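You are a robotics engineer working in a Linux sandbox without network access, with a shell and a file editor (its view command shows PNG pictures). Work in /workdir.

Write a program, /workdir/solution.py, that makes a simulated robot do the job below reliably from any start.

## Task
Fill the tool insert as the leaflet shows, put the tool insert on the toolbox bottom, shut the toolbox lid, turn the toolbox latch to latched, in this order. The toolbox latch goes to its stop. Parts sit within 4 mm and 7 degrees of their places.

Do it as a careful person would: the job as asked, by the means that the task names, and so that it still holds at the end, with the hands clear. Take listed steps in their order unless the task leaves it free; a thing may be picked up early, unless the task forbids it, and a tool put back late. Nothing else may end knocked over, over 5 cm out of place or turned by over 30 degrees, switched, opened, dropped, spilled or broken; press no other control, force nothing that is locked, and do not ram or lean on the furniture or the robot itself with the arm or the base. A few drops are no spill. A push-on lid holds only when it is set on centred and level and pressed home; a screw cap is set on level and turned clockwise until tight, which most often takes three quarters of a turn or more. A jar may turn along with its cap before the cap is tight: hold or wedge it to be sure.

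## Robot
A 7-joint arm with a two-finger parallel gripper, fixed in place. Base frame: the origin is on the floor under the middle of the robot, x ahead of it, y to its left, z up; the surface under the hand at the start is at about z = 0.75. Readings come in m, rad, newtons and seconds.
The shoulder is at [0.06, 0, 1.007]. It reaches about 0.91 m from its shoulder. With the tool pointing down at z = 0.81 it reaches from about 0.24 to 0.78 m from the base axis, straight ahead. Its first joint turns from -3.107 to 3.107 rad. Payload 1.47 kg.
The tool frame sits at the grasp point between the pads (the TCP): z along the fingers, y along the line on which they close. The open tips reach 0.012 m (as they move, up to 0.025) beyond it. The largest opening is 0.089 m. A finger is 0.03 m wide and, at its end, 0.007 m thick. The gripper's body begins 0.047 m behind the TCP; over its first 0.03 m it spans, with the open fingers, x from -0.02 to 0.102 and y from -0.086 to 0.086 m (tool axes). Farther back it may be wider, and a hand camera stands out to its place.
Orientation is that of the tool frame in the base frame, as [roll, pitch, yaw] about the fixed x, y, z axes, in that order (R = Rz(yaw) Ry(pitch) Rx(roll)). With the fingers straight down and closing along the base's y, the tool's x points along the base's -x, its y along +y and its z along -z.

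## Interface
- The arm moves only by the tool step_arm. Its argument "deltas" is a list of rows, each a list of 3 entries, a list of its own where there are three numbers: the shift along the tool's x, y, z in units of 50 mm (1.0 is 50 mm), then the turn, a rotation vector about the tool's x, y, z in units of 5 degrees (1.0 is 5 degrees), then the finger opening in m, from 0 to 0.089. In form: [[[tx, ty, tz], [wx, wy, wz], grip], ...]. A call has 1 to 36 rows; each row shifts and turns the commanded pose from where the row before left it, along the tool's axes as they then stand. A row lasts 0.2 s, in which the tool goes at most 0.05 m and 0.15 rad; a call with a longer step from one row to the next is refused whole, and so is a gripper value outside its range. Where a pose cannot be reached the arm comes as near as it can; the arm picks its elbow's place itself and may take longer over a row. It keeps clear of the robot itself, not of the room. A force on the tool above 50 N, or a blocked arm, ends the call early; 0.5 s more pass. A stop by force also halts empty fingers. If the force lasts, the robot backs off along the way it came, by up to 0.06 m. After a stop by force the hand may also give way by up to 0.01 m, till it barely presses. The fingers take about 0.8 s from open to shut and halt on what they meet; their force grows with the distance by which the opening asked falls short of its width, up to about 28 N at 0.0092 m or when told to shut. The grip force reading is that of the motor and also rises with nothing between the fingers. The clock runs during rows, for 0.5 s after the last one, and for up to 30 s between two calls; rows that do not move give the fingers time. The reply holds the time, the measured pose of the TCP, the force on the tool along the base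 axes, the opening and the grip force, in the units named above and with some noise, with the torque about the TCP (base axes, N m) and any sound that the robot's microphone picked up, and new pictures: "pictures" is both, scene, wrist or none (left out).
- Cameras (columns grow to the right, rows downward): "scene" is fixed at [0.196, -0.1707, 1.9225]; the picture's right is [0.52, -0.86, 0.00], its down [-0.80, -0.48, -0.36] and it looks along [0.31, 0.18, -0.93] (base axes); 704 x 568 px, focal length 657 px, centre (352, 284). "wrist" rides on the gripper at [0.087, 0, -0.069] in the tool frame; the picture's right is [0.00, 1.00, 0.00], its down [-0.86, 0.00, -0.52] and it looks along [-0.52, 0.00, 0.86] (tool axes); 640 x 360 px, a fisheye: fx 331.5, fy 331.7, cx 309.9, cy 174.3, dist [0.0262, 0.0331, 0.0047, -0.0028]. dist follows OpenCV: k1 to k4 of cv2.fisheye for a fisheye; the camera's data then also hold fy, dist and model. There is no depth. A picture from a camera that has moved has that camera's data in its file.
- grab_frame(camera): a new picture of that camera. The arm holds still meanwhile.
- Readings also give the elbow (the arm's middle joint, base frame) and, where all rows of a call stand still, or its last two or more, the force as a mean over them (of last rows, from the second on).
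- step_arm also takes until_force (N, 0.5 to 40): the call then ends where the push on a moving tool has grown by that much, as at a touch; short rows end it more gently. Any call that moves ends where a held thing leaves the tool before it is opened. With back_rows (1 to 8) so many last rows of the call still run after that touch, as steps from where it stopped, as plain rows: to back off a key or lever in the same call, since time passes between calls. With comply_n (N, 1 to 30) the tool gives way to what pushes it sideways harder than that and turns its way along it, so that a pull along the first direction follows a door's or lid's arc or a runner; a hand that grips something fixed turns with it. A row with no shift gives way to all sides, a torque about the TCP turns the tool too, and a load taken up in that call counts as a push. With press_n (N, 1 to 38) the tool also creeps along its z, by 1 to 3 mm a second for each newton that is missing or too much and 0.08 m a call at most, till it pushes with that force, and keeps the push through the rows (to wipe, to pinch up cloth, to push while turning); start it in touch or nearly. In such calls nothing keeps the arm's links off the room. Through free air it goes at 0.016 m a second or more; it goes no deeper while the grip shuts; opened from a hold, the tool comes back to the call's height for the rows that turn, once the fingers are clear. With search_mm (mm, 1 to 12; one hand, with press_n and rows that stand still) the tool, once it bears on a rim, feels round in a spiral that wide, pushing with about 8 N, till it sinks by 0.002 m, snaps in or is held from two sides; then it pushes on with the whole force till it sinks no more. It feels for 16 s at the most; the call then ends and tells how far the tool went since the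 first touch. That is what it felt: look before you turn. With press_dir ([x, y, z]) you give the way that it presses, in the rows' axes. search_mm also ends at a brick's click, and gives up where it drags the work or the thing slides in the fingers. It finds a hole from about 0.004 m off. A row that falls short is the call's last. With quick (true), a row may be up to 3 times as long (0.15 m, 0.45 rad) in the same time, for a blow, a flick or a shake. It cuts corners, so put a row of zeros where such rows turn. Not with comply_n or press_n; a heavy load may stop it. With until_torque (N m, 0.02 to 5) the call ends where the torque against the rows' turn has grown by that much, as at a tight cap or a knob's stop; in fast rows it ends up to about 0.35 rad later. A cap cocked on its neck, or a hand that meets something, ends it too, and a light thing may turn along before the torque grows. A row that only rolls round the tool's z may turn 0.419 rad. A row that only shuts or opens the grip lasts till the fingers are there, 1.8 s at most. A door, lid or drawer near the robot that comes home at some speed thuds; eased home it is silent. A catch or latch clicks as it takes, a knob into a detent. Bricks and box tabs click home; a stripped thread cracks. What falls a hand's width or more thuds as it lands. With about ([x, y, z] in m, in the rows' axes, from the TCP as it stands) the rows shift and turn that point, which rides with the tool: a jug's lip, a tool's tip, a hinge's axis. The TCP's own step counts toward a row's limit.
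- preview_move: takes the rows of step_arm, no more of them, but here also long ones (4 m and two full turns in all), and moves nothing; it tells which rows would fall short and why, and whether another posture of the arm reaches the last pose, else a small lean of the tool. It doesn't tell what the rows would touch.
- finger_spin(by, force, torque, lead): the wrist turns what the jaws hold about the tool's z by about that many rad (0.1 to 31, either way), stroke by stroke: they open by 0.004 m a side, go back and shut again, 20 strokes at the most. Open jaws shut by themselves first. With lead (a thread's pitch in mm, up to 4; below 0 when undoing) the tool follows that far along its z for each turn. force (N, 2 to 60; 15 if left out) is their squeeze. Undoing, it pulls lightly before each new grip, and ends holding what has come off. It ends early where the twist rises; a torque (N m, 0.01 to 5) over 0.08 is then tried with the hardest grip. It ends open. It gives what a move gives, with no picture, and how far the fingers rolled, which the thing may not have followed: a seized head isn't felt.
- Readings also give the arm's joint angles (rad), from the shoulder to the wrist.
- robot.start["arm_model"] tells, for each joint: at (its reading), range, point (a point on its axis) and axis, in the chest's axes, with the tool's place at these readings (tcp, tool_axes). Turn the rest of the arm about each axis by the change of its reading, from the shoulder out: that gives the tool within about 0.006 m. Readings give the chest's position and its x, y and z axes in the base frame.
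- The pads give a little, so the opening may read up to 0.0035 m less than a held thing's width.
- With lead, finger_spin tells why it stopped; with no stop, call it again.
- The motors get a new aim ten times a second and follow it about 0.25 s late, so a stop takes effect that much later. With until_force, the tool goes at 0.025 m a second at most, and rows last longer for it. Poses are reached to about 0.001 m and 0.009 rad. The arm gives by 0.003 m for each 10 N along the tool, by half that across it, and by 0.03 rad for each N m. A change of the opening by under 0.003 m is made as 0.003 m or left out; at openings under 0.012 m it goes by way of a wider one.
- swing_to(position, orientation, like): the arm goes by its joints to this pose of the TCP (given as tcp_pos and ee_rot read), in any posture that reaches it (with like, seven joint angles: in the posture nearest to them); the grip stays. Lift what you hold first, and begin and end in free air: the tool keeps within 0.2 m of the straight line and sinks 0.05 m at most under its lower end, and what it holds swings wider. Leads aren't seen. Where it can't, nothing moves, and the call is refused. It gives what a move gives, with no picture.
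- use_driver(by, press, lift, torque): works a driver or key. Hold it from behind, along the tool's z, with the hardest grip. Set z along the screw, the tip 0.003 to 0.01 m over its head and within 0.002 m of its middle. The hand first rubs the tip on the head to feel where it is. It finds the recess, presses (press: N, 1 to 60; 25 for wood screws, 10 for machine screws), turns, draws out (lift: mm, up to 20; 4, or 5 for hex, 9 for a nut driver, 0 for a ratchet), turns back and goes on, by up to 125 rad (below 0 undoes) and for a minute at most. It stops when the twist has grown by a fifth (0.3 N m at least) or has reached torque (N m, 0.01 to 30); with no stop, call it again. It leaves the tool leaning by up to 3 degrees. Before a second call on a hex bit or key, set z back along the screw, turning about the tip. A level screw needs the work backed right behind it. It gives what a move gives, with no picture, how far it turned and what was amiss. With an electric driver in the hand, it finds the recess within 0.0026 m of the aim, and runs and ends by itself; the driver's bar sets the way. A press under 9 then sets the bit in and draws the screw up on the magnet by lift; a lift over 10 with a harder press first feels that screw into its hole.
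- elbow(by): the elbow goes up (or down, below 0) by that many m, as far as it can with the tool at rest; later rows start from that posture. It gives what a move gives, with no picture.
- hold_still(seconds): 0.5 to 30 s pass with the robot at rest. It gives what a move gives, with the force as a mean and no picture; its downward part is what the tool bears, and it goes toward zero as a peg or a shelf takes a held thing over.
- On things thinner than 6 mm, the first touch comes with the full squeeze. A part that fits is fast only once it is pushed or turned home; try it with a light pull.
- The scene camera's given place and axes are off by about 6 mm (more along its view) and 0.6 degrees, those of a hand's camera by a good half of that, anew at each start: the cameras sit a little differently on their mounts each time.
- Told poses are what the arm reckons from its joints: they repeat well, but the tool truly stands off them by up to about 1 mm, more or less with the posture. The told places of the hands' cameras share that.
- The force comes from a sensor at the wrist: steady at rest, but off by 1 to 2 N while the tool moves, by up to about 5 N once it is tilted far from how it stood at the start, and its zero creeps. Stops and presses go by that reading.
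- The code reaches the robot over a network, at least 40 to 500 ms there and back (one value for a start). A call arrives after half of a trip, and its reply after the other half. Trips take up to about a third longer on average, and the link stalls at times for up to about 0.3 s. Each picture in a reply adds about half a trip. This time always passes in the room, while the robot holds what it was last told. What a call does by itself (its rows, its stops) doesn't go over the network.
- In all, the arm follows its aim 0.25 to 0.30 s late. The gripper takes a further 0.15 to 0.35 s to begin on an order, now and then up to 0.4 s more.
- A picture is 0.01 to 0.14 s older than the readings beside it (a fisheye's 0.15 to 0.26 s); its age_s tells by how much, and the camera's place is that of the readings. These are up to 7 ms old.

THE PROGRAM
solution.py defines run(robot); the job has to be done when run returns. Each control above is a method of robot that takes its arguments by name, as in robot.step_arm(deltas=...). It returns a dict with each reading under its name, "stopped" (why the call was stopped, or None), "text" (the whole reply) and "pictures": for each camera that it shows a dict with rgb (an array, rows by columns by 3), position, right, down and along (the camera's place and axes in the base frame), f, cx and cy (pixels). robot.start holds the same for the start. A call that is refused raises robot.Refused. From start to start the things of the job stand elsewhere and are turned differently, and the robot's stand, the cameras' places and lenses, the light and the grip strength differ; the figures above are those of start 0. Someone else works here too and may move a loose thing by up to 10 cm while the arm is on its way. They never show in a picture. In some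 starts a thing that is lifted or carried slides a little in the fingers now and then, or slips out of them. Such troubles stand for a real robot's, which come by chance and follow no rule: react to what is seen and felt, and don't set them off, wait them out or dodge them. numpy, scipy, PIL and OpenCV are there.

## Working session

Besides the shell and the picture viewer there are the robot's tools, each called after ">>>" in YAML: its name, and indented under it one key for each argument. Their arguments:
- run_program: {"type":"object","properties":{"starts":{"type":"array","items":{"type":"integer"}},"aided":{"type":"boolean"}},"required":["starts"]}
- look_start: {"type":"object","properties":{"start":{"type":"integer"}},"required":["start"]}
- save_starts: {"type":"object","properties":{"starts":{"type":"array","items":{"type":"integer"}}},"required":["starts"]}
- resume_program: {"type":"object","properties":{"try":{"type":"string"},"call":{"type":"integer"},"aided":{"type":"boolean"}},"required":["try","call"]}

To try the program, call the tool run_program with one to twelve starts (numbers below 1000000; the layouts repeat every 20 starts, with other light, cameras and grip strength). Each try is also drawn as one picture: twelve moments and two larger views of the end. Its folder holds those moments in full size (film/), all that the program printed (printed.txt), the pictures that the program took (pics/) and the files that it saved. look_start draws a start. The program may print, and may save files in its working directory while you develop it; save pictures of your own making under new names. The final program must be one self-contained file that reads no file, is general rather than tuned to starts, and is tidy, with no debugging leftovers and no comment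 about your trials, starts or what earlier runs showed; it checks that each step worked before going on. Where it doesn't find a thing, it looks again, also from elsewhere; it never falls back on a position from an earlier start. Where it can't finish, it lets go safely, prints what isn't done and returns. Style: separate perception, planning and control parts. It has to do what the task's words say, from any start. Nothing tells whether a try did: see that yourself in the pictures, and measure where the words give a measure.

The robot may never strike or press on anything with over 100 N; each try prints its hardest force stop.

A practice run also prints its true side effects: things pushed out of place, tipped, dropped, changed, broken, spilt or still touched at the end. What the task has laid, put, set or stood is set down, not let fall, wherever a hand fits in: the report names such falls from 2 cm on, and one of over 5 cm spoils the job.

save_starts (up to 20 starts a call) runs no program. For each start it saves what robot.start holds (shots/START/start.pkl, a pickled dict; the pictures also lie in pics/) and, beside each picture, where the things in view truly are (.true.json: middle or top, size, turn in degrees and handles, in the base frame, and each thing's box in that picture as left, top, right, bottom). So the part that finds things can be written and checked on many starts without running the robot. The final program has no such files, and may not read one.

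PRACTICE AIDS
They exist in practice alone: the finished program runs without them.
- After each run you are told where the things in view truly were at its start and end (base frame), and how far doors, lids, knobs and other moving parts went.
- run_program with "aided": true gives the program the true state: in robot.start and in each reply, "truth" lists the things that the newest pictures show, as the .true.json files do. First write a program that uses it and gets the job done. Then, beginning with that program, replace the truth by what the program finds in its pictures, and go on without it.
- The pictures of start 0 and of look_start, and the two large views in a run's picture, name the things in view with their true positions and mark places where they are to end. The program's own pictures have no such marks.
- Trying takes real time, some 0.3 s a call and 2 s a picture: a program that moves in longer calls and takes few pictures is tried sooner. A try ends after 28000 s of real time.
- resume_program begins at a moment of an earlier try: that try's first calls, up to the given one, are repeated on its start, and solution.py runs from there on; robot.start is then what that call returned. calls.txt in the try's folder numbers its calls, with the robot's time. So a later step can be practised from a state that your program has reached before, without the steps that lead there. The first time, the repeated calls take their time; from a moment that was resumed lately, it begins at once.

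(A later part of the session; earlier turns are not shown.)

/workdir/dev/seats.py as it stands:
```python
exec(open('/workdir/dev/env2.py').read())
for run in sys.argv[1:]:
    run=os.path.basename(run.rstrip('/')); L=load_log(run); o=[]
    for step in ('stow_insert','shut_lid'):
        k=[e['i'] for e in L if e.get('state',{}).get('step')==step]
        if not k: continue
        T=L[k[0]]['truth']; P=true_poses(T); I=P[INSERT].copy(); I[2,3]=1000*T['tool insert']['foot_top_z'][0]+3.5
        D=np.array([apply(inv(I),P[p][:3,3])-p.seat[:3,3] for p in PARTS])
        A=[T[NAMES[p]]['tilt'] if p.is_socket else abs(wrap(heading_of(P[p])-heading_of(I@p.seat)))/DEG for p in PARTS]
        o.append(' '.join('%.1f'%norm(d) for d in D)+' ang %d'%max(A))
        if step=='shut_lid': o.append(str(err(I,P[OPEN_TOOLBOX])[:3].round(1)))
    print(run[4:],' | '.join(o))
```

```bash
cd /workdir; cat src/b_perception.py
```

```text
# ======================================================================================
# Perception: a coarse search by colour, then a fit of the thing's outline to the edges
# ======================================================================================

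class Camera:
    """What is learnt about the wrist camera: how it sits on its mount, and its colour cast."""

    def __init__(self):
        self.mount = np.eye(4)
        self.gains = np.ones(3, np.float32)

    def balance(self, pictures):
        """Set the colour gains so that the table, which fills most of the pictures, looks like wood."""
        pixels = np.vstack([p["rgb"][::4, ::4].reshape(-1, 3) for p in pictures]) + 1.0
        pixels = pixels[pixels.sum(axis=1) > np.median(pixels.sum(axis=1)) * 0.8]
        gains = COLOURS["wood"] / np.median(pixels / pixels[:, 1:2], axis=0)
        self.gains = (gains / gains[1]).astype(np.float32)


def tint(rgb):
    """Two coordinates of colour that don't change with the light's strength, and the brightness."""
    axes = np.array([[0.707, -0.707, 0], [0.408, 0.408, -0.816], [0.333, 0.333, 0.333]], np.float32)
    return np.log(rgb + 0.04) @ axes.T


def between(values, low, high, soft):
    return np.clip(np.minimum(values - low, high - values) / soft + 0.5, 0, 1)


def colour_chance(tints, colour):
    """How well the tints suit this colour, which glare may pale and the wood around may bleed into."""
    hues, wood = tints[..., :2], tint(COLOURS["wood"])[:2]
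    warmth = hues @ unit(wood)
    vividness = norm(hues - np.clip(warmth, 0, 0.4)[..., None] * unit(wood), axis=-1)
    if colour in PLAIN_COLOURS:
        warm, bright, vivid = PLAIN_COLOURS[colour]
        return between(warmth, *warm, 0.05) * between(tints[..., 2], *bright, 0.3) * between(vividness, -1, vivid, 0.04)
    pure, near = tint(COLOURS[colour])[:2], 0.0
    for base in (0 * wood, 0.5 * wood, wood):
        share = np.clip((hues - base) @ (pure - base) / norm(pure - base) ** 2, 0, 1.7)
        off = norm(hues - base - share[..., None] * (pure - base), axis=-1)
        near = np.maximum(near, np.exp(-0.5 * (off / (0.025 + 0.08 * share * norm(pure))) ** 2))
    return near * between(vividness, 0.1, 9, 0.1)


class View:
    """A picture of the wrist camera, with the hand's pose and opening at that time."""

    def __init__(self, picture, camera, hand, gap):
        self.camera, self.hand = camera, hand
        self.fingers = Thing("fingers", blocks(*(b + [[-1, -0.6, 0], [1, 0.6, 1]] for b in finger_boxes(gap)[:6])))
        axes = Rotation.from_matrix(np.transpose([picture["right"], picture["down"], picture["along"]]))
        self.told = frame(axes.as_matrix(), 1000 * np.array(picture["position"]))
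        self.focal = np.array([picture["f"], picture.get("fy", picture["f"])])
        self.centre = np.array([picture["cx"], picture["cy"]])
        self.distortion = np.r_[1.0, picture["dist"]]
        image = cv2.GaussianBlur(picture["rgb"].astype(np.float32), (0, 0), 0.7) * camera.gains
        self.image = image * float(COLOURS["wood"][1] / np.percentile(image[::4, ::4, 1], 65))
        self.size = np.array(image.shape[1::-1])
        self._chances = {}

    @property
    def pose(self):
        return self.told @ self.camera.mount

    @property
    def eye(self):
        return self.pose[:3, 3]

    def project(self, points):
        local = apply(inv(self.pose), points)
        off_axis = np.hypot(local[..., :1], local[..., 1:2]) + 1e-9
        angle = np.arctan2(off_axis, local[..., 2:])
        bent = angle * np.polyval(self.distortion[::-1], np.minimum(angle, 1.3) ** 2)
        return self.centre + self.focal * local[..., :2] * bent / off_axis

    def sample(self, pixels, image=None):
        image = self.image if image is None else image
        return cv2.remap(image, pixels.astype(np.float32), None, cv2.INTER_LINEAR)

    def chance(self, colour):
        """For each pixel, the chance that it has this colour."""
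        if colour not in self._chances:
            self._chances[colour] = colour_chance(tint(self.image), colour).astype(np.float32)
        return self._chances[colour]

    def shows(self, points, known=()):
        """Which points lie in the picture, and behind neither the fingers nor the known (thing, pose)."""
        pixels = self.project(points)
        seen = ((pixels > 5) & (pixels < self.size - 6)).all(axis=-1)
        for thing, pose in [(self.fingers, self.hand), *known]:
            seen[seen] = ~hides(thing, apply(inv(pose), points[seen]), apply(inv(pose), self.eye))
        return seen

    def uncovered(self, known=()):
        """A picture that is 0 where the fingers or the known (thing, pose) stand up from the table, else 1."""
        mask = np.ones(self.image.shape[:2], np.float32)
        for thing, pose in [(self.fingers, self.hand), *known]:
            for piece in thing.pieces:
                points = apply(pose, silhouette(piece, apply(inv(pose), self.eye), 0.02)[0])
                points = points[apply(inv(self.pose), points)[:, 2] > 0]
                if len(points) > 2 and points[:, 2].max() > TABLE + BOARD_TOP + 1:
                    cv2.fillPoly(mask, [self.project(points).round().astype(np.int32)], 0.0)
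        return mask


def hides(thing, points, eye):
    """Which points the thing hides from the eye; all in the thing's frame."""
    rays = unit(eye - points)
    centre = thing.vertices.mean(axis=0)
    hidden = norm(np.cross(centre - points, rays), axis=1) < norm(thing.vertices - centre, axis=1).max()
    if hidden.any():
        hidden[hidden] = np.any([piece.crossing(points[hidden], rays[hidden]) > 1.0 for piece in thing.pieces], axis=0)
    return hidden


def silhouette(piece, eye, spacing):
    """Points on the piece's contour at about this angle apart, its direction there, and the way out."""
    rays = piece.vertices - eye
    ahead = unit(unit(rays).mean(axis=0))
    right = unit(np.cross(ahead, (0.36, 0.48, 0.8)))
    flat = rays @ np.c_[right, np.cross(ahead, right)] / np.maximum(rays @ ahead, 1e-3)[:, None]
    ring = cv2.convexHull(flat.astype(np.float32), returnPoints=False)[:, 0]
    ring = np.r_[ring, ring[0]]
    walked = np.r_[0, np.cumsum(norm(np.diff(unit(rays[ring]), axis=0), axis=1))]
    count = int(walked[-1] / spacing) + 4
    side, share = np.divmod(np.interp((np.arange(count) + 0.5) * walked[-1] / count, walked, range(len(ring))), 1)
    starts, ways = piece.vertices[ring[side.astype(int)]], np.diff(piece.vertices[ring], axis=0)[side.astype(int)]
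    points = starts + share[:, None] * ways
    return points, unit(ways), unit(np.cross(ways, points - eye))


def outline_of(thing, eye):
    """The edges that the thing shows to an eye in its frame.

    Each sample holds a point, the edge's direction, the way out, and the colour inside the edge.
    """
    spacing = np.clip(np.ptp(thing.vertices, axis=0).max() / norm(eye) / 30, 0.006, 0.016)
    edges = [(piece.colour, *silhouette(piece, eye, spacing)) for piece in thing.pieces if piece.colour]
    contours = sum(len(edge[1]) for edge in edges)
    outline = np.vstack([np.stack(np.broadcast_arrays(*edge, COLOURS[colour]), axis=1)
                         for colour, *edge in [*edges, *thing.marks]])
    beside = outline[:, 0] + 0.25 * outline[:, 2]
    rays = unit(eye - beside)
    keep = np.ones(len(outline), bool)
    for piece in thing.pieces:
        depth = piece.crossing(beside, rays)
        keep &= depth < 1.0
        if piece.colour:
            seam = np.isfinite(depth) & (outline[:, 3] == COLOURS[piece.colour]).all(axis=1)
            keep[:contours] &= ~seam[:contours]
    return outline[keep]


def visible_outline(thing, pose, view, known):
    outline = outline_of(thing, apply(inv(pose), view.eye))
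    outline[:, :3] = outline[:, :3] @ pose[:3, :3].T
    outline[:, 0] += pose[:3, 3]
    return outline[view.shows(outline[:, 0], known)]


def find_edges(view, outline, reach):
    """Search across each sample for the step from its colour to the background.

    Returns the normals in the picture, the distances to the steps in pixels, and which were found.
    """
    points, tangents, outward, colours = outline.transpose(1, 0, 2)
    pixels = view.project(points)
    along = unit(view.project(points + 0.1 * tangents) - pixels)
    normals = along[:, ::-1] * (1, -1)
    normals *= np.sign(np.sum(normals * (view.project(points + 0.1 * outward) - pixels), axis=1))[:, None]
    steps = np.arange(-reach - 1, reach + 1.01, 0.5)
    lines = pixels[:, None] + steps[:, None] * normals[:, None]
    profiles = np.mean([view.sample(np.clip(lines + side * along[:, None], 0, view.size - 1))
                        for side in (-1, 0, 1)], axis=0)
    inside, background = profiles[:, max(0, len(steps) // 2 - 5)], profiles[:, -1]
    lighting = inside.sum(axis=1, keepdims=True) / (colours.sum(axis=1, keepdims=True) + 1e-6)
    lit = colours * np.where(np.ptp(colours, axis=1, keepdims=True) > 0.12, lighting, 1.0)
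    hue = lit - unit(background) * np.sum(lit * unit(background), axis=1, keepdims=True)
    contrast = unit(0.75 * hue + 0.25 * (lit - background))
    drops = profiles[:, :-2] - profiles[:, 2:]
    strength = np.where(colours.any(axis=1)[:, None], np.einsum("nsc,nc->ns", drops, contrast),
                        0.6 * norm(drops, axis=2))
    strength /= profiles.mean(axis=(1, 2))[:, None] + 0.05
    before, here, after = strength[:, :-2], strength[:, 1:-1], strength[:, 2:]
    peaks = np.where((here > before) & (here >= after), here, 0) * np.exp(-(steps[2:-2] / reach) ** 2)
    best = np.arange(len(peaks)), peaks.argmax(axis=1)
    bend = np.minimum(before[best] - 2 * here[best] + after[best], -1e-9)
    offsets = steps[2:-2][best[1]] + 0.25 * np.clip((before[best] - after[best]) / bend, -2, 2)
    return normals, offsets, peaks[best] > 0.035


@dataclass
class Fit:
    pose: np.ndarray
    support: list           # for each view, the share of the visible outline that lies on edges
    strain: float           # how far the views disagree, in units of the arm's usual error
    colour: float = 0.0     # how much of the thing shows its colours
    aloft: bool = False     # whether it rests on something other than an open surface

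    @property
    def score(self):
        return np.mean(self.support) + 0.3 * self.colour - 0.05 * self.strain - 0.08 * self.aloft


def twist_rows(gradients, points, pose):
    """How the distances in the picture change with a small shift and turn of this frame."""
    gradients = gradients @ pose[:3, :3]
    return np.c_[gradients, np.cross(apply(inv(pose), points), gradients)]


def fit_outline(thing, guess, views, leeway, reach=8.0, known=(), axes=None, mount_leeway=(0,) * 6):
    """Move the thing from the guess until its outline lies on the edges of the views.

    `leeway` tells how far it may be expected to shift along and turn about the `axes`, by default level
    ones at its origin. With `mount_leeway`, the camera's mount is corrected along with it. Each of
    several views may also be a little off by itself, as the arm's poses are.
    """
    camera, pose = views[0].camera, guess
    axes = level_frame(guess) if axes is None else axes
    on_axes = inv(axes) @ guess
    slack = np.repeat([0.004 * norm(view.eye - guess[:3, 3]) * (len(views) > 1) for view in views], 3)
    stiffness = 1 / np.maximum(np.r_[leeway, mount_leeway, slack], 1e-6) ** 2
    moved, support = np.zeros(len(stiffness)), []
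    for reach in np.r_[np.geomspace(reach, 2.0, 6), 2.0, 2.0]:
        rows, misses, support = [np.zeros((0, len(moved)))], [np.zeros(0)], []
        for view, offset, own in zip(views, moved[12:].reshape(-1, 3), np.eye(len(views))):
            outline = visible_outline(thing, shift(*offset) @ pose, view, known)
            if len(outline) < 6:
                support.append(0.0)
                continue
            normals, offsets, found = find_edges(view, outline, reach)
            points = outline[found, 0]
            slopes = view.project(points + 0.1 * np.eye(3)[:, None]) - view.project(points)
            gradients = np.einsum("anp,np->na", slopes, normals[found]) / 0.1
            rows.append(np.c_[twist_rows(gradients, points, axes), -twist_rows(gradients, points, view.pose),
                              np.kron(own, gradients)])
            misses.append(offsets[found])
            support.append(np.mean(found & (np.abs(offsets) < 1.2)))
        rows, misses = np.vstack(rows), np.concatenate(misses)
        step = np.zeros(len(moved))
        for spread in np.geomspace(reach, max(0.4, reach / 5), 6):
            weights = 0.5 / (1 + ((misses - rows @ step) / spread) ** 2)
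            step = np.linalg.solve(rows.T * weights @ rows + np.diag(stiffness),
                                   rows.T @ (weights * misses) - stiffness * moved)
        moved += step
        axes = axes @ shift(*step[:3]) @ turn(*step[3:6])
        pose = axes @ on_axes
        camera.mount = camera.mount @ shift(*step[6:9]) @ turn(*step[9:12])
    return Fit(pose, support, norm((moved * stiffness ** 0.5)[12:].reshape(-1, 3), axis=1).max())


def colour_share(view, colour, points, known):
    """For each of the points that the view shows, the chance that it has this colour."""
    points = points[view.shows(points, known)]
    return colour_chance(tint(view.sample(view.project(points)[None])[0]), colour) if len(points) else np.zeros(0)


def showing(thing, pose, views, known):
    return [view for view in views if len(visible_outline(thing, pose, view, known)) >= 12]


def colour_match(thing, pose, views, known):
    """How much of the thing shows its colours; nothing for a socket that looks more like another one."""
    def share(probes):
        chances = np.concatenate([colour_share(view, colour, apply(pose, points), known)
                                  for view in views for colour, points in probes])
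        return chances.mean() if len(chances) else 0.0

    own = [(colour, points) for colour, weight, points in thing.probes if weight > 0 and colour != "wood"]
    if not thing.is_socket:
        return share(own)
    (colour, points), = own
    rival = max(share([(other, points)]) for other in SLEEVES if other not in (colour, "white"))
    return share(own) * (rival < (0.1 if colour == "white" else share(own)))


def track(thing, guess, views, leeway, reach=8.0, known=(), axes=None):
    """The thing's fit near the guess, or None if the views don't show it there."""
    views = showing(thing, guess, views, known)
    if not views:
        return None
    fit = fit_outline(thing, guess, views, leeway, reach, known, axes)
    fit.colour = colour_match(thing, fit.pose, views, known)
    return fit if min(fit.support) >= 0.5 and fit.strain < 2.5 else None


def search(thing, rest, views, area, cell, known=(), count=3):
    """The poses in this area, resting so, at which the thing's colours suit the views best, with their scores."""
    margin = int(max(norm(points, axis=1).max() for _, _, points in thing.probes) / cell) + 2
    xs, ys = (np.arange(low - margin * cell, high + margin * cell, cell) for low, high in area.T[:2])
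    ground = np.stack(np.broadcast_arrays(xs[:, None], ys, 0.0), axis=-1)
    masks = [view.uncovered(known) for view in views]
    pixels, maps, probes = {}, {}, []
    for colour, weight, points in thing.probes:
        for point in apply(rest, points):
            level = 4 * round(point[2] / 4)
            if level not in pixels:
                pixels[level] = [view.project(ground + level * UP).astype(np.float32) for view in views]
            if (colour, level) not in maps:
                seen = sum(view.sample(at, mask) for view, at, mask in zip(views, pixels[level], masks))
                votes = sum(view.sample(at, mask * view.chance(colour))
                            for view, at, mask in zip(views, pixels[level], masks))
                maps[colour, level] = (votes + 0.02) / (seen + 0.06)
            probes.append((maps[colour, level], weight, point))
    shape = len(xs) - 2 * margin, len(ys) - 2 * margin
    headings = [0.0] if rest[2, 0] > 0.9 else np.linspace(0, 2 * np.pi, min(max(4 * margin, 24), 120), endpoint=False)
    best, best_heading = np.full(shape, -np.inf, np.float32), np.zeros(shape)
    for heading in headings:
        score, spin = np.zeros(shape, np.float32), turn(z=heading)
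        for votes, weight, point in probes:
            i, j = margin + np.round(apply(spin, point)[:2] / cell).astype(int)
            score += np.float32(weight) * votes[i:i + shape[0], j:j + shape[1]]
        best_heading[score > best] = heading
        best = np.maximum(best, score)
    best = best / sum(max(weight, 0) for _, weight, _ in probes)
    found, gap = [], max(2, int(10 / cell), margin // 4)
    for _ in range(count):
        i, j = np.unravel_index(cv2.GaussianBlur(best, (0, 0), 0.6).argmax(), shape)
        found.append((best[i, j], shift(xs[margin + i], ys[margin + j]) @ turn(z=best_heading[i, j]) @ rest))
        best[max(i - gap, 0):i + gap, max(j - gap, 0):j + gap] = -1
    return found


def square_around(point, half):
    return np.array([point - half, point + half])


def end_for_end(part, pose):
    """The part turned round about the middle of its coloured stretch."""
    if part.is_socket:
        return pose @ turn(z=np.pi)
    middle = part.probes[0][2].mean(axis=0)
    turned = turn(z=np.pi) @ frame(pose[:3, :3])
    origin = apply(pose, middle) - apply(turned, middle)
    return shift(*origin[:2], pose[2, 3]) @ turned


def beyond(thing, point, known):
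    """How far the point lies outside the known thing's footprint; infinity if the thing isn't known."""
    return min(((np.abs(apply(inv(pose), point)) - thing.vertices.max(axis=0))[:2].max()
                for other, pose in known if other is thing), default=np.inf)


def grounds(point, known):
    """The heights of the open surfaces on which a part may rest at this point: the table and the board."""
    off_board, off_insert = beyond(BOARD, point, known), beyond(INSERT, point, known)
    return [ground for ground, here in ((0.0, off_board > -6), (BOARD_TOP, off_board < 6 or off_board == np.inf))
            if here and off_insert > 0]


def settle(part, fit, known):
    """Give the fit the height and tilt of the part's rest if it is near to one. Tells whether it is possible at all."""
    pose = fit.pose
    rest = part.rests[0 if stands(pose) else -1]
    rise, floors = rise_of(pose if stands(pose) else rest), grounds(pose[:3, 3], known)
    for ground in floors:
        if abs(rest[2, 3] + ground - pose[2, 3]) < 3 and abs(rise - rise_of(pose)) < 5 * DEG:
            fit.pose = axis_pose((*pose[:2, 3], rest[2, 3] + ground), heading_of(pose), rise)
            return True
    fit.aloft = True
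    return pose[2, 3] > rest[2, 3] + min(floors, default=PLATE_TOP) - 3


def wide_apart(views, point):
    """Whether the views look at the point from sides different enough to tell its height."""
    ways = unit([view.eye - point for view in views]).reshape(-1, 3)
    return (ways @ ways.T).min(initial=1.0) < np.cos(35 * DEG)


def best_aligned(thing, poses, shifts, views, known):
    """Of the poses, moved by any of the shifts, the one whose outline runs most along the views' edges."""
    scores = np.zeros((len(poses), len(shifts)))
    for (score, pose), view in itertools.product(zip(scores, poses), views):
        outline = visible_outline(thing, pose, view, known)
        if len(outline):
            along = unit(view.project(outline[:, 0] + 0.1 * outline[:, 1]) - view.project(outline[:, 0]))
            pixels = np.clip(view.project(outline[:, 0] + shifts[:, None]), 2, view.size - 3)
            across, lengthwise = (norm(view.sample(pixels + way) - view.sample(pixels - way), axis=2)
                                  for way in (along[:, ::-1] * (1, -1), along))
            score += np.tanh((across - lengthwise) / (0.15 * view.sample(pixels).mean(axis=2) + 0.01)).mean(axis=1)
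    pose, offset = np.unravel_index(scores.argmax(), scores.shape)
    return shift(*shifts[offset]) @ poses[pose]


def locate(thing, guess, views, known):
    """The fit of a thing that is at rest near the guess, or None."""
    views, lies, reach = showing(thing, guess, views, known), not stands(guess), 10
    if thing.is_socket:
        turned = [axis_pose(guess[:3, 3], heading_of(guess) + spin * DEG, rise_of(guess)) for spin in range(-30, 31, 15)]
        span = np.arange(-10, 10.1, 1.0)
        guess, reach = best_aligned(thing, turned if lies else [guess], lattice(span, span, [0]), views, known), 6
    in_depth = isinstance(thing, Part) and wide_apart(views, guess[:3, 3])
    fit = track(thing, guess, views, (8, 8, 6 * in_depth, 0, 0.1 * in_depth * lies, 0.3 * lies), reach, known)
    return fit if fit and (not in_depth or settle(thing, fit, known)) else None


def calibrate(camera, thing, guess, views):
    """Correct the camera's mount so that views from all sides agree on a thing. Returns its pose, or None."""
    span, turned = np.arange(-18, 18.1, 2.0), [guess @ turn(z=spin * DEG) for spin in (-4, -2, 0, 2, 4)]
    seen = {}
    for view in views:
        aligned = best_aligned(thing, turned, lattice(span, span, span[1::4]), [view], ())
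        fit = track(thing, aligned, [view], (4, 4, 6, 0, 0, 0.05))
        if fit and fit.support[0] > 0.7:
            seen[view] = fit.pose
    if len(seen) < 4:
        return None
    rows = np.vstack([np.c_[np.eye(3)[:, :2], -view.pose[:3, :3]] for view in seen])
    places = np.concatenate([pose[:3, 3] - guess[2, 3] * UP for pose in seen.values()])
    x, y, *offset = np.linalg.lstsq(rows, places, rcond=None)[0]
    before, camera.mount = camera.mount, camera.mount @ shift(*offset)
    pose = axis_pose((x, y, guess[2, 3]), heading_of(next(iter(seen.values()))))
    fit = fit_outline(thing, pose, list(seen), (4, 4, 0.1, 0, 0, 0.05), 6, mount_leeway=(4, 4, 4, 0.01, 0.01, 0.01))
    if min(fit.support) > 0.65 and fit.strain < 2.5:
        return fit.pose
    camera.mount = before
    return None


def track_in_hand(thing, pose, view, pads, known, resting):
    """The fit of a held thing, or None. It may sit askew between the pads, and once lifted slide down and tip."""
    pads = pads @ turn(y=np.arctan2(-pads[2, 0], -pads[2, 2]))
    leeway = (0.7, 0.4, 0.3, 0.01, 0.01, 0.02) if resting else (0.3, 0.4, 2, 0.01, 0.02, 0.02)

    def fit_among(turns, slides):
        poses = [pads @ turn(*angles * DEG) @ inv(pads) @ pose for angles in turns]
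        guess = best_aligned(thing, poses, np.outer(slides, pads[:3, 2]), [view], known)
        return track(thing, guess, [view], leeway, 4, known, pads)

    fits = [track(thing, pose, [view], leeway, 6, known, pads)]
    if thing in SCREWDRIVERS:
        fits.append(fit_among(lattice([0], [0], np.arange(-3, 3.1, 0.5)), [0]))
    if not resting and not any(fit and fit.support[0] > 0.65 for fit in fits):
        tip, slide = (10, 6) if thing in SCREWDRIVERS else (30, 15)
        fits.append(fit_among(lattice([0], np.linspace(-tip, tip, 21), [0]), np.arange(-2, slide, 0.5)))
    return max(filter(None, fits), key=lambda fit: fit.support[0], default=None)


def guesses_for(part, views, area, known):
    """The poses that the colours suggest most for each way and place to rest.

    On the insert, whose own colours are like the parts', they count only if the views can tell the height.
    """
    on_insert = PLATE_TOP + 12 * (not part.is_socket)

    def may_rest(pose, ground):
        if ground == on_insert:
            return (beyond(INSERT, pose[:3, 3], known) < 30
                    and wide_apart(showing(part, pose, views, known), pose[:3, 3]))
        return ground in grounds(pose[:3, 3], known)

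    for rest, ground in itertools.product(part.rests, (0.0, BOARD_TOP, on_insert)):
        found = search(part, shift(z=ground) @ rest, views, area, 2.0 if part.is_socket else 2.5, known, 8)
        for pose in [pose for score, pose in found if score > 0.15 and may_rest(pose, ground)][:3]:
            yield from (pose, end_for_end(part, pose))


def detect(thing, views, area, known):
    """The best fit of the thing anywhere in this area, or None."""
    if isinstance(thing, Part):
        guesses = guesses_for(thing, views, area, known)
    else:
        guesses = [pose for score, pose in search(thing, thing.rests[0], views, area, 5.0, known) if score > 0.15]
    fits = filter(None, [locate(thing, pose, views, known) for pose in guesses])
    return max((fit for fit in fits if np.mean(fit.support) > 0.62 and fit.colour > 0.2),
               key=lambda fit: fit.score, default=None)


def hex_evidence(socket, pose, view):
    """How much better the hexagon than the square drive explains the opening in the socket's +x end."""
    span = np.arange(-9, 9.1, 0.4)
    face = lattice([0], span, span)
    face = face[norm(face, axis=1) < socket.width / 2 - 0.8]
    centres = lattice([12.7], *[np.arange(-1.5, 1.6, 0.5)] * 2)
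    looks = tint(view.sample(view.project(apply(pose, centres[:, None] + face)))) * (1, 1, 0.2)
    looks -= looks.mean(axis=1, keepdims=True)
    looks /= norm(looks, axis=(1, 2), keepdims=True) + 1e-9

    def explained(sides, across):
        flats = np.roll(circle(8 * sides), 1, axis=1).reshape(sides, 8, 3)
        shapes = np.tanh((across / 2 - (flats @ face.T).max(axis=0)) / 0.7)
        return norm(unit(shapes - shapes.mean(axis=1, keepdims=True)) @ looks, axis=2).max()

    return explained(6, socket.width - 5) - explained(4, SQUARE_DRIVE)


def hex_first(socket, pose, views):
    """The socket's pose, turned round if the views show that its x axis points to the drive end."""
    ends, lead = (pose, end_for_end(socket, pose)), 0.0
    for (sign, end), view in itertools.product(zip((1, -1), ends), views):
        if unit(view.eye - end[:3, 3]) @ end[:3, 0] > 0.5 and view.shows(apply(end, [(12.5, 0, 0)]))[0]:
            lead += sign * (hex_evidence(socket, end, view) + 0.12)
    return ends[int(lead < 0)]


def tab_is_covered(pose, views):
    """Whether the black latch hides the red tab of the toolbox at this pose."""
    chances = [colour_share(view, "lid", apply(pose, SHUT_TAB), ()) for view in views]
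    return max((chance.mean() for chance in chances if len(chance)), default=1.0) < 0.25


def bare_table(views, spots):
    """Those of the spots round which the views show nothing but the table."""
    patch = np.vstack([radius * circle(12) for radius in (12, 30, 55, 85)])
    chances = [np.concatenate([colour_share(view, "wood", spot + patch, ()) for view in views]) for spot in spots]
    return [spot for spot, chance in zip(spots, chances) if len(chance) >= len(patch) and chance.mean() > 0.9]
```

```bash
cd /workdir; cp -r src src_old6; cat dev/h1.py; cat dev/seats2.py; grep -n "PEG_HEIGHT =\|^HANDLE\|^CAMERA_AT\|^CAMERA_LOOKS\|^import\|^from" src/a_models.py; for r in runs/019_*; do echo $r $(grep -c . $r/p.txt) $(awk '/== put .*insert/{f=1} /== shut_lid/{f=0} f' $r/p.txt | grep -c 'locate tool ins'); done
```

```text
exec(open('/workdir/dev/env2.py').read())
import collections
E=collections.defaultdict(list)
for run in sys.argv[1:]:
    run=os.path.basename(run.rstrip('/')); held=None
    for f in fits_of(run):
        if f['who'] not in ('check_hold','track_in_hand'): continue
        th,V,K=unpack(f); H=hand_of(f['e']); t=[t for t in f['e']['r'].get('truth',[]) if t['name']==NAMES.get(th,th.name)]
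        resting=f['e']['tag'].startswith('take')
        if resting: held=inv(H)@f['guess']
        g=track_in_hand(th,H@held,V[0],f['axes'],K,resting)
        if g: held=inv(H)@g.pose
        if not t: continue
        c=apply(inv(H),1000*np.array(t[0]['centre'])); est=apply(held,(0,0,28.5*(th is INSERT)))
        rise=abs(rise_of(H@held)/DEG); tilt=90-rise if th.is_socket else rise
        if not g or norm(est-c)>3 or (th.is_socket and abs(tilt-t[0]['tilt'])>4 and run[-2:]!='42') or g.support[0]<0.62: print(run[4:],f['e']['i'],th.name[:10],g and np.round(g.support,2),'err',(est-c).round(1),'tilt %.0f'%tilt,t[0]['tilt'],'true',c.round(0))
        if g: E[th.name[:10],resting].append(np.r_[est-c,100*g.support[0]])
for k in sorted(E): print(k,len(E[k]),np.mean(E[k],0).round(1),np.std(E[k],0).round(1))
exec(open('/workdir/dev/env2.py').read())
DD=[]
for run in sys.argv[1:]:
    run=os.path.basename(run.rstrip('/')); L=load_log(run)
    for step in ('stow_insert','shut_lid'):
        k=[e['i'] for e in L if e.get('state',{}).get('step')==step]
        if not k: continue
        T=L[k[0]]['truth']; P=true_poses(T); I=P[INSERT].copy(); I[2,3]=1000*T['tool insert']['centre'][2]-28.5
        DD.append([apply(inv(I),P[p][:3,3])-p.seat[:3,3] for p in PARTS[:5]])
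DD=np.array(DD)
for i,p in enumerate(PARTS[:5]): print(p.name[:10],p.seat[:3,3],DD[:,i].mean(0),DD[:,i].std(0),DD[:,i,0].min().round(1),DD[:,i,0].max().round(1))
6:import functools
7:import itertools
8:from dataclasses import dataclass
10:import cv2
11:import numpy as np
12:from numpy.linalg import inv, norm
13:from scipy.spatial import ConvexHull
14:from scipy.spatial.distance import cdist
15:from scipy.spatial.transform import Rotation
242:PEG_HEIGHT = 11.0
245:HANDLE = box((47.3, 59.3), (-16, 16), (42, 60.5))
342:CAMERA_AT = np.array([87.0, 0.0, -69.0])
343:CAMERA_LOOKS = unit([-0.52, 0.0, 0.86])
runs/019_start60 608 1
runs/019_start61 638 1
runs/019_start65 792 1
runs/019_start67 3434 0
runs/019_start69 933 1
runs/019_start70 611 1
runs/019_start71 1039 1
runs/019_start72 86 0
runs/019_start73 658 1
runs/019_start74 699 1
runs/019_start75 56 0
runs/019_start76 732 1
```

```bash
cd /workdir; awk '/== stow_insert/{f=1} /== shut_lid/{f=0} f' runs/019_start60/p.txt | grep -v '^   #' | tail -32; sed -n 1,30p dev/env2.py
```

```text
== find tool insert @269 
  fit locate tool inser ok [84 73] c0.62 s0.3 [ 0.   0.1  0.   0.   0.  -0.1]
  fit check_s big cross- ok [74 75] c0.94 s1.2 [-0.3 -0.   1.4 -0.  -1.  -1.1]
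  fit check_s slim flat  ok [64 70] c1.00 s0.2 [1.7 0.4 0.2 0.  0.3 0.5]
  fit check_s slim cross ok [91 93] c0.77 s0.3 [ 0.1 -0.1 -0.1  0.   0.7  0. ]
  fit check_s mains test ok [88 90] c0.72 s0.6 [-0.4 -0.3  0.6 -0.  -0.  -0.3]
  fit check_s green sock ok [85 80] c0.75 s0.4 [-0.  -0.3 -0.4 -0.  -0.1 -0. ]
  fit check_s yellow soc ok [94 96] c0.68 s0.3 [-0.2 -0.2 -0.   0.   0.3 -0. ]
  fit check_s red socket ok [90 89] c0.75 s0.1 [-0.3 -0.1 -0.1  0.  -0.6  0. ]
  fit check_s pink socke ok [84 95] c0.75 s0.1 [ 0.1 -0.1  0.1  0.   1.1 -0. ]
  fit check_s purple soc ok [83 85] c0.63 s0.1 [-0.3  0.   0.1 -0.   1.   0. ]
  fit check_s white sock ok [85 92] c0.89 s0.2 [ 0.1 -0.4  0.3 -0.   0.9  0. ]
== take tool insert  @273 
  fit keep_up tool inser ok [89] c0.63 s0.0 [-0.7 -0.3  0.   0.  -0.   0.1]
  fit keep_up tool inser ok [78] c0.63 s0.0 [ 0.4 -0.6 -0.   0.   0.   0. ]
  fit track_i tool inser ok [70] c0.70 s0.0 [-0.1  0.5 -0.3  0.1  0.2 -0.2]
== put  @282 tool insert
  fit track_i tool inser ok [77] c0.80 s0.0 [-0.4  1.6  4.  -0.7 -0.2 -0.2]
  fit keep_up open toolb ok [86] c1.00 s0.0 [ 0.1  0.2 -0.  -0.   0.  -0.2]
  fit track_i tool inser ok [84] c0.76 s0.0 [-0.1 -0.  -0.   0.1  0.   0. ]
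  fit keep_up open toolb ok [80] c0.92 s0.0 [ 0.4  0.1 -0.   0.   0.  -0. ]
  fit locate tool inser ok [92] c0.80 s0.0 [ 0.4 -0.2 -0.   0.  -0.  -0.1]
  fit check_s big cross- ok [91] c1.00 s0.0 [ 0.8  0.4  0.2 -0.   0.4 -0.1]
  fit check_s slim flat  ok [79] c0.37 s0.0 [ 1.4  0.8 -0.1  0.  -0.1  0.2]
  fit check_s slim cross ok [98] c0.95 s0.0 [ 0.2 -0.1 -0.1 -0.  -0.1  0.2]
  fit check_s mains test ok [94] c0.72 s0.0 [-0.3 -0.4  0.2  0.   0.  -0.1]
  fit check_s green sock ok [86] c0.89 s0.0 [ 0.1  0.2 -0.3 -0.  -0.5 -0. ]
  fit check_s yellow soc ok [88] c0.81 s0.0 [ 0.  -0.1  0.   0.   0.  -0. ]
  fit check_s red socket ok [88] c0.70 s0.0 [-0.5 -0.3 -0.1  0.  -0.1  0. ]
  fit check_s pink socke ok [79] c0.95 s0.0 [ 0.2 -0.  -0.3 -0.   0.8 -0. ]
  fit check_s purple soc ok [81] c0.94 s0.0 [ 0.  -0.1  0.1  0.   0.7  0. ]
  fit check_s white sock ok [85] c1.00 s0.0 [-0.1 -0.4  0.  -0.   0.9  0. ]
exec(open('/workdir/dev/env.py').read())
THINGS={t.name:t for t in (*PARTS,INSERT,BOARD,LEAFLET,OPEN_TOOLBOX)}
THINGS['toolbox']=OPEN_TOOLBOX
def thing_of(n,shut=False): return SHUT_TOOLBOX if shut else THINGS[n]
def fits_of(run):
    L=load_log(run)
    for e in L:
        for f in e.get('fits',[]):
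            f['e']=e; f['L']=L; f['run']=run; yield f
def unpack(f):
    cam=Camera(); cam.mount=f['mount'].copy(); cam.gains=f['gains']
    return thing_of(f['thing'],f['shut']),[view(f['L'][i],cam) for i in f['views']],[(thing_of(n,s),p) for n,s,p in f['known']]

def planner_at(f):
    L=f['L']; sc=Scene()
    for n,s,p in f['known']: sc[thing_of(n,s)]=p
    th=thing_of(f['thing'],f['shut']); sc[th]=f['pose']
    st=[e['state'] for e in L[:f['e']['i']+1] if 'state' in e][-1]
    sc.seated={THINGS[n] for n in st['seated']}-{th}; sc.free_spots=st['spots']
    return Planner(Kinematics(L[0]['r']),sc),th
```

```bash
cd /workdir; (time python dev/h1.py runs/019_start{60,61,65,69,70,71,73,74,76}) > /tmp/h1_before.txt 2>&1; cat /tmp/h1_before.txt
```

```text
start60 58 slim flat  None err [0.6 1.3 0.5] tilt 0 16 true [-35.  -1.  30.]
start61 76 slim flat  None err [-0.7  1.3  0.7] tilt 0 24 true [-36.  -1.  30.]
start61 169 yellow soc [0.61] err [-4.2  0.2 -0.1] tilt 21 1 true [ 8. -0. 27.]
start61 261 white sock [0.61] err [-0.5  0.7  0.3] tilt 0 0 true [ 6. -0. 22.]
start65 42 big cross- [0.79] err [-2.9  1.3 -0.5] tilt 2 3 true [-37.  -0.  29.]
start65 47 big cross- [0.89] err [-3.2 -1.5 -1.1] tilt 1 1 true [-36.   1.  29.]
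start65 49 big cross- [0.75] err [-2.6 -1.  -1.2] tilt 0 2 true [-37.   0.  29.]
start65 158 green sock [0.81] err [-3.1  1.5  0.9] tilt 0 0 true [-3. -1. 24.]
start65 161 green sock [0.78] err [-2.5  0.3  1.7] tilt 1 0 true [-3.  1. 25.]
start65 163 green sock [0.84] err [-2.2  0.4  2.3] tilt 1 1 true [-4.  1. 24.]
start65 166 green sock [0.71] err [-1.9  0.6  3.6] tilt 1 2 true [-3.  1. 24.]
start65 341 white sock [0.6] err [-1.1 -1.5 -0.7] tilt 1 1 true [-7.  1. 27.]
start65 362 white sock [0.59] err [-0.5 -1.3  0.4] tilt 0 0 true [ 6.  1. 21.]
start69 65 slim flat  None err [-1.2  0.5 -1.7] tilt 0 0 true [-38.  -0.   8.]
start69 67 slim flat  [0.59] err [-2.2  1.   4.1] tilt 10 0 true [-38.  -0.   7.]
start69 113 mains test [0.89] err [ 0.  -0.  -3.4] tilt 1 0 true [-26.  -0.  28.]
start69 127 mains test [0.88] err [ 0.6  0.3 -3.2] tilt 0 1 true [-27.  -0.  28.]
start69 129 mains test [0.83] err [ 0.1  0.5 -3. ] tilt 0 1 true [-26.  -1.  28.]
start69 132 mains test [0.67] err [ 0.1 -0.5 -4.4] tilt 1 1 true [-27.   0.  28.]
start69 161 mains test [0.86] err [ 0.4  0.  -3.1] tilt 0 0 true [-26.  -0.  16.]
start70 60 slim flat  [0.55] err [-1.7 -1.3 -1.6] tilt 0 0 true [-39.   1.   7.]
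start70 155 yellow soc None err [-0.6 -0.5  0.6] tilt 0 1 true [-5.  1. 25.]
start70 250 white sock [0.6] err [-0.5  0.9  0.6] tilt 1 1 true [ 6. -1. 23.]
start71 576 tool inser [0.61] err [-1.8  0.6  0.4] tilt 0 0 true [  4. -53.  39.]
start71 580 tool inser [0.61] err [-0.1 -0.9  0.2] tilt 0 1 true [  4. -53.  39.]
start74 154 green sock None err [-0.   0.   0.5] tilt 0 0 true [-6. -0. 25.]
start74 312 white sock [0.61] err [-1.5  1.1  1.5] tilt 5 0 true [ 8. -0. 22.]
start74 314 white sock [0.66] err [-1.2  1.1  0.8] tilt 1 6 true [ 7. -0. 23.]
('big cross-', False) 18 [-0.7  0.1 -0.9 82.9] [1.1 0.8 0.7 5.8]
('big cross-', True) 9 [-0.8  0.4 -0.5 84.7] [1.1 0.7 0.2 4. ]
('green sock', False) 20 [-1.5  0.1  0.4 83.2] [0.7 0.6 1.5 4.8]
('green sock', True) 8 [-1.7  0.5  0.4 80.1] [1.  0.6 0.6 5.2]
('mains test', False) 25 [-0.2 -0.  -1.6 85.5] [0.6 0.4 1.3 7.1]
('mains test', True) 10 [-0.4  0.5 -0.2 81.3] [1.  0.8 0.5 7.4]
('pink socke', False) 18 [-0.2  0.1 -0.4 77.9] [0.9 0.4 1.1 6. ]
('pink socke', True) 9 [-0.1  0.1 -0.3 75.2] [0.7 0.9 0.5 6.3]
('purple soc', False) 18 [-0.8 -0.1 -0.  82.9] [0.7 0.8 1.  7.3]
('purple soc', True) 10 [-0.6  0.   0.  84.9] [0.9 0.8 0.4 4.7]
('red socket', False) 18 [-0.7 -0.1 -0.2 82.8] [0.7 0.7 0.6 6.7]
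('red socket', True) 9 [-0.8 -0.2  0.2 83.5] [0.9 1.  0.3 7.2]
('slim cross', False) 18 [ 0.1  0.  -1.1 88.7] [1.  0.6 0.4 6.3]
('slim cross', True) 9 [-0.2  0.1 -0.5 88.6] [0.6 0.9 0.1 4.3]
('slim flat ', False) 17 [-0.2  0.5 -0.1 76.4] [0.8 0.7 1.5 9.4]
('slim flat ', True) 7 [-0.7 -0.1 -0.2 73.6] [ 0.8  1.   0.8 13.3]
('tool inser', False) 18 [-0.1  0.2 -0.3 78.9] [0.5 0.6 0.4 5.9]
('tool inser', True) 9 [-0.6 -0.2 -0.1 70.4] [0.9 1.  0.2 5.3]
('white sock', False) 21 [-0.5 -0.2 -0.  71.6] [0.7 1.  0.8 8.4]
('white sock', True) 11 [-0.6  0.4 -0.  78.1] [0.9 0.7 0.4 7. ]
('yellow soc', False) 32 [-1.2  0.2 -0.3 85.7] [0.8 0.5 0.8 8.1]
('yellow soc', True) 10 [-1.1  0.3  0.4 83.8] [0.8 0.5 0.4 6.3]

real	0m32.983s
user	0m32.563s
sys	0m0.148s
```

```bash
cd /workdir; python dev/seats.py runs/019_start{60,61,65,69,70,71,73,74,76} 2>&1 | tail -30; sed -n 1,12p dev/env.py
```

```text
start60 2.9 2.4 0.8 1.3 1.2 0.8 1.0 1.0 0.7 1.0 ang 0 | 2.5 1.9 0.8 0.9 0.6 0.7 0.7 0.5 0.8 0.7 ang 0 | [ 3.2 -0.1  6.5]
start61 1.7 1.5 1.6 1.7 1.2 7.4 0.9 1.4 1.6 1.2 ang 22 | 1.9 1.7 1.7 1.4 0.5 6.8 0.9 0.6 0.6 0.7 ang 25 | [2.2 0.6 6.5]
start65 1.9 2.3 0.6 2.5 0.7 1.3 1.4 1.3 1.0 0.9 ang 0 | 1.6 2.1 0.5 2.2 1.2 1.0 0.9 1.2 1.4 1.3 ang 0 | [3.  0.3 6.5]
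start69 1.8 1.5 2.6 1.2 1.1 1.2 1.9 1.1 0.9 1.7 ang 0 | 2.6 0.6 1.0 0.6 0.8 0.6 0.7 0.4 0.8 0.6 ang 0 | [ 2.7 -0.8  6.5]
start70 2.4 2.1 1.3 1.2 1.0 1.4 0.8 1.3 1.3 0.9 ang 0 | 2.3 1.4 1.3 1.2 0.7 0.6 1.0 1.3 0.6 0.4 ang 0 | [2.  0.3 6.5]
start71 2.0 0.8 1.6 0.8 0.9 1.2 0.8 1.5 1.1 0.8 ang 0 | 3.4 1.6 0.9 0.7 0.5 0.8 0.4 0.9 1.4 0.4 ang 0 | [3.1 0.3 6.5]
start73 2.4 0.8 0.7 0.8 0.9 0.7 0.8 0.9 1.1 0.8 ang 0 | 2.7 1.1 0.5 0.5 0.4 0.3 0.4 0.6 0.7 0.9 ang 0 | [3.  0.2 6.5]
start74 2.0 1.3 0.5 1.3 1.4 0.9 1.0 1.4 1.5 1.0 ang 0 | 1.8 1.6 1.0 1.2 0.8 1.0 0.9 1.6 0.6 0.9 ang 0 | [ 3.1 -0.6  6.5]
start76 1.6 0.9 1.6 0.8 0.9 1.2 0.8 0.9 1.1 0.8 ang 0 | 1.6 2.3 1.0 0.7 1.1 0.9 0.8 0.5 1.0 0.9 ang 0 | [ 2.  -0.1  6.5]
import sys,time
sys.path.insert(0,'/workdir/dev')
from data import *
exec(''.join(open('/workdir/src/'+f).read() for f in ('a_models.py','b_perception.py','c_planning.py')))
exec(open('/workdir/dev/truthlib.py').read())
np.set_printoptions(precision=2,suppress=True,linewidth=170)
RUNS=['012_start2','012_start17']+['013_start%d'%i for i in (24,39,21,23,27,28,31,38)]
def hand_of(e): return frame(Rotation.from_euler('xyz',e['r']['ee_rot']).as_matrix(),1000*np.array(e['r']['tcp_pos']))
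def view(e,cam): 
    v=View(pic(e),cam,hand_of(e),1000*e['r']['finger_gap']); v.e=e; return v
def setup(run,verbose=False,cal=True):
    L=load_log(run); E=[e for e in L if 'file' in e]; cam=Camera(); cam.balance([pic(e) for e in E if e['tag']=='survey'][:3])
```

```bash
cd /workdir; grep -v '^   #' runs/019_start61/p.txt | grep -n -i 'yellow' | tail -32; python dev/seats2.py runs/019_start{60,61,65,69,70,71,73,74,76} runs/016_*; cat dev/see.py | head -30
```

```text
12:  detect yellow soc [71 73] c0.83 s0.3 [762.2  54.2 771.5] 86/89 19.8s
99:  fit locate yellow soc ok [79 98] c0.14 s0.5 [ 0.1  0.1 -0.1  0.   0.   0. ]
100:  detect yellow soc NONE 3.3s
119:== seat yellow socket @152 
120:== find yellow socket @152 
121:  fit locate yellow soc ok [78 76] c0.67 s0.1 [ 0.4 -0.2  0.2  0.   0.   0. ]
126:  hex yellow -49/89 -0.06
127:  hex yellow -49/89 -0.08
128:== take yellow socket  @156 
129:  fit keep_up yellow soc ok [75] c0.69 s0.0 [-0.1 -0.1  0.   0.   0.   0. ]
130:  fit keep_up yellow soc ok [67] c0.73 s0.0 [-0.3 -0.4 -0.   0.   0.   0. ]
131:  fit track_i yellow soc ok [68] c0.66 s0.0 [-0.2  0.1 -0.1  0.1  0.3  0.1]
132:== put  @165 yellow socket
133:  fit track_i yellow soc ok [91] c0.66 s0.0 [ 0.3 -0.   0.4 -0.   1.3 -0. ]
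135:  fit track_i yellow soc ok [52] c0.00 s0.0 [ 0.   0.1  0.1 -0.  -0.   0.1]
136:  fit fit_amo yellow soc ok [61] c0.00 s0.0 [-0.  -0.2 -0.  -0.   0.  -0.2]
139:  fit check_s yellow soc ok [61] c0.50 s0.0 [ 0.4  0.4  0.1  0.   0.4 -0. ]
219:  fit check_s yellow soc ok [69 60] c0.97 s1.3 [ 0.6 -0.7  2.7 -0.  -0.9 -0. ]
235:  fit check_s yellow soc ok [66 65] c0.89 s1.1 [ 0.4 -0.1  2.3  0.  -0.  -0. ]
255:  fit check_s yellow soc ok [71] c0.74 s0.0 [-0.2  1.3  0.1  0.  -0.  -0. ]
big cross- [-30.9 -33.3  15. ] [1.14 0.45 1.5 ] [0.72 0.68 0.  ] -0.4 3.0
slim flat  [-42.75  19.    15.  ] [ 0.57  0.07 -0.5 ] [1.13 0.62 0.  ] -1.6 2.3
slim cross [-19.4  40.5  15. ] [-0.49 -0.15 -0.5 ] [0.71 0.53 0.  ] -2.0 1.0
mains test [-19.75  -2.8   15.  ] [-0.22  0.12  0.53] [0.98 0.54 0.17] -1.4 2.4
green sock [ 69.3 -33.   13.2] [-0.23 -0.14 -0.2 ] [0.53 0.48 0.5 ] -1.2 0.8
exec(open('/workdir/dev/env2.py').read())
# see.py RUN from to who [thing] : crops of the fits
run,a,b,who=sys.argv[1],int(sys.argv[2]),int(sys.argv[3]),sys.argv[4]; ims=[]
for f in fits_of(run):
    if a<=f['e']['i']<=b and f['who'].startswith(tuple(who.split(','))) and (len(sys.argv)<6 or f['thing'].startswith(sys.argv[5])):
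        th,V,K=unpack(f); pose=f['pose'] if f['ok'] else f['guess']
        t=[t for t in f['e']['r'].get('truth',[]) if t['name']==NAMES.get(th,th.name)]
        H=hand_of(f['e'])
        print(f['e']['i'],f['who'][:7],f['ok'],'est',apply(inv(H),pose[:3,3]).round(1),'rise %.0f'%(rise_of(pose)/DEG),*(('true',apply(inv(H),1000*np.array(t[0]['centre'])).round(1),'tilt',t[0]['tilt'],'yaw',t[0]['yaw']) if t and 'centre' in t[0] else ()),'gap %.1f'%(1000*f['e']['r']['finger_gap']))
        for v in V:
            sc=3 if th.is_socket else 2
            im=overlay(v,[(th,pose)],K,scale=sc,full=True); u=(v.project(pose[:3,3])*sc).astype(int)
            im=cv2.getRectSubPix(im,(380,380),tuple(map(float,u))) if th.is_socket else im[:,430:810] if f["who"][:3]!="loc" and th is not INSERT else cv2.resize(im,None,fx=.5,fy=.5)
            cv2.putText(im,str(f['e']['i']),(3,20),0,.7,(255,255,0),2); ims.append(im)
save('a',grid(ims,min(len(ims),5 if ims[0].shape[1]<400 else 3)))
```

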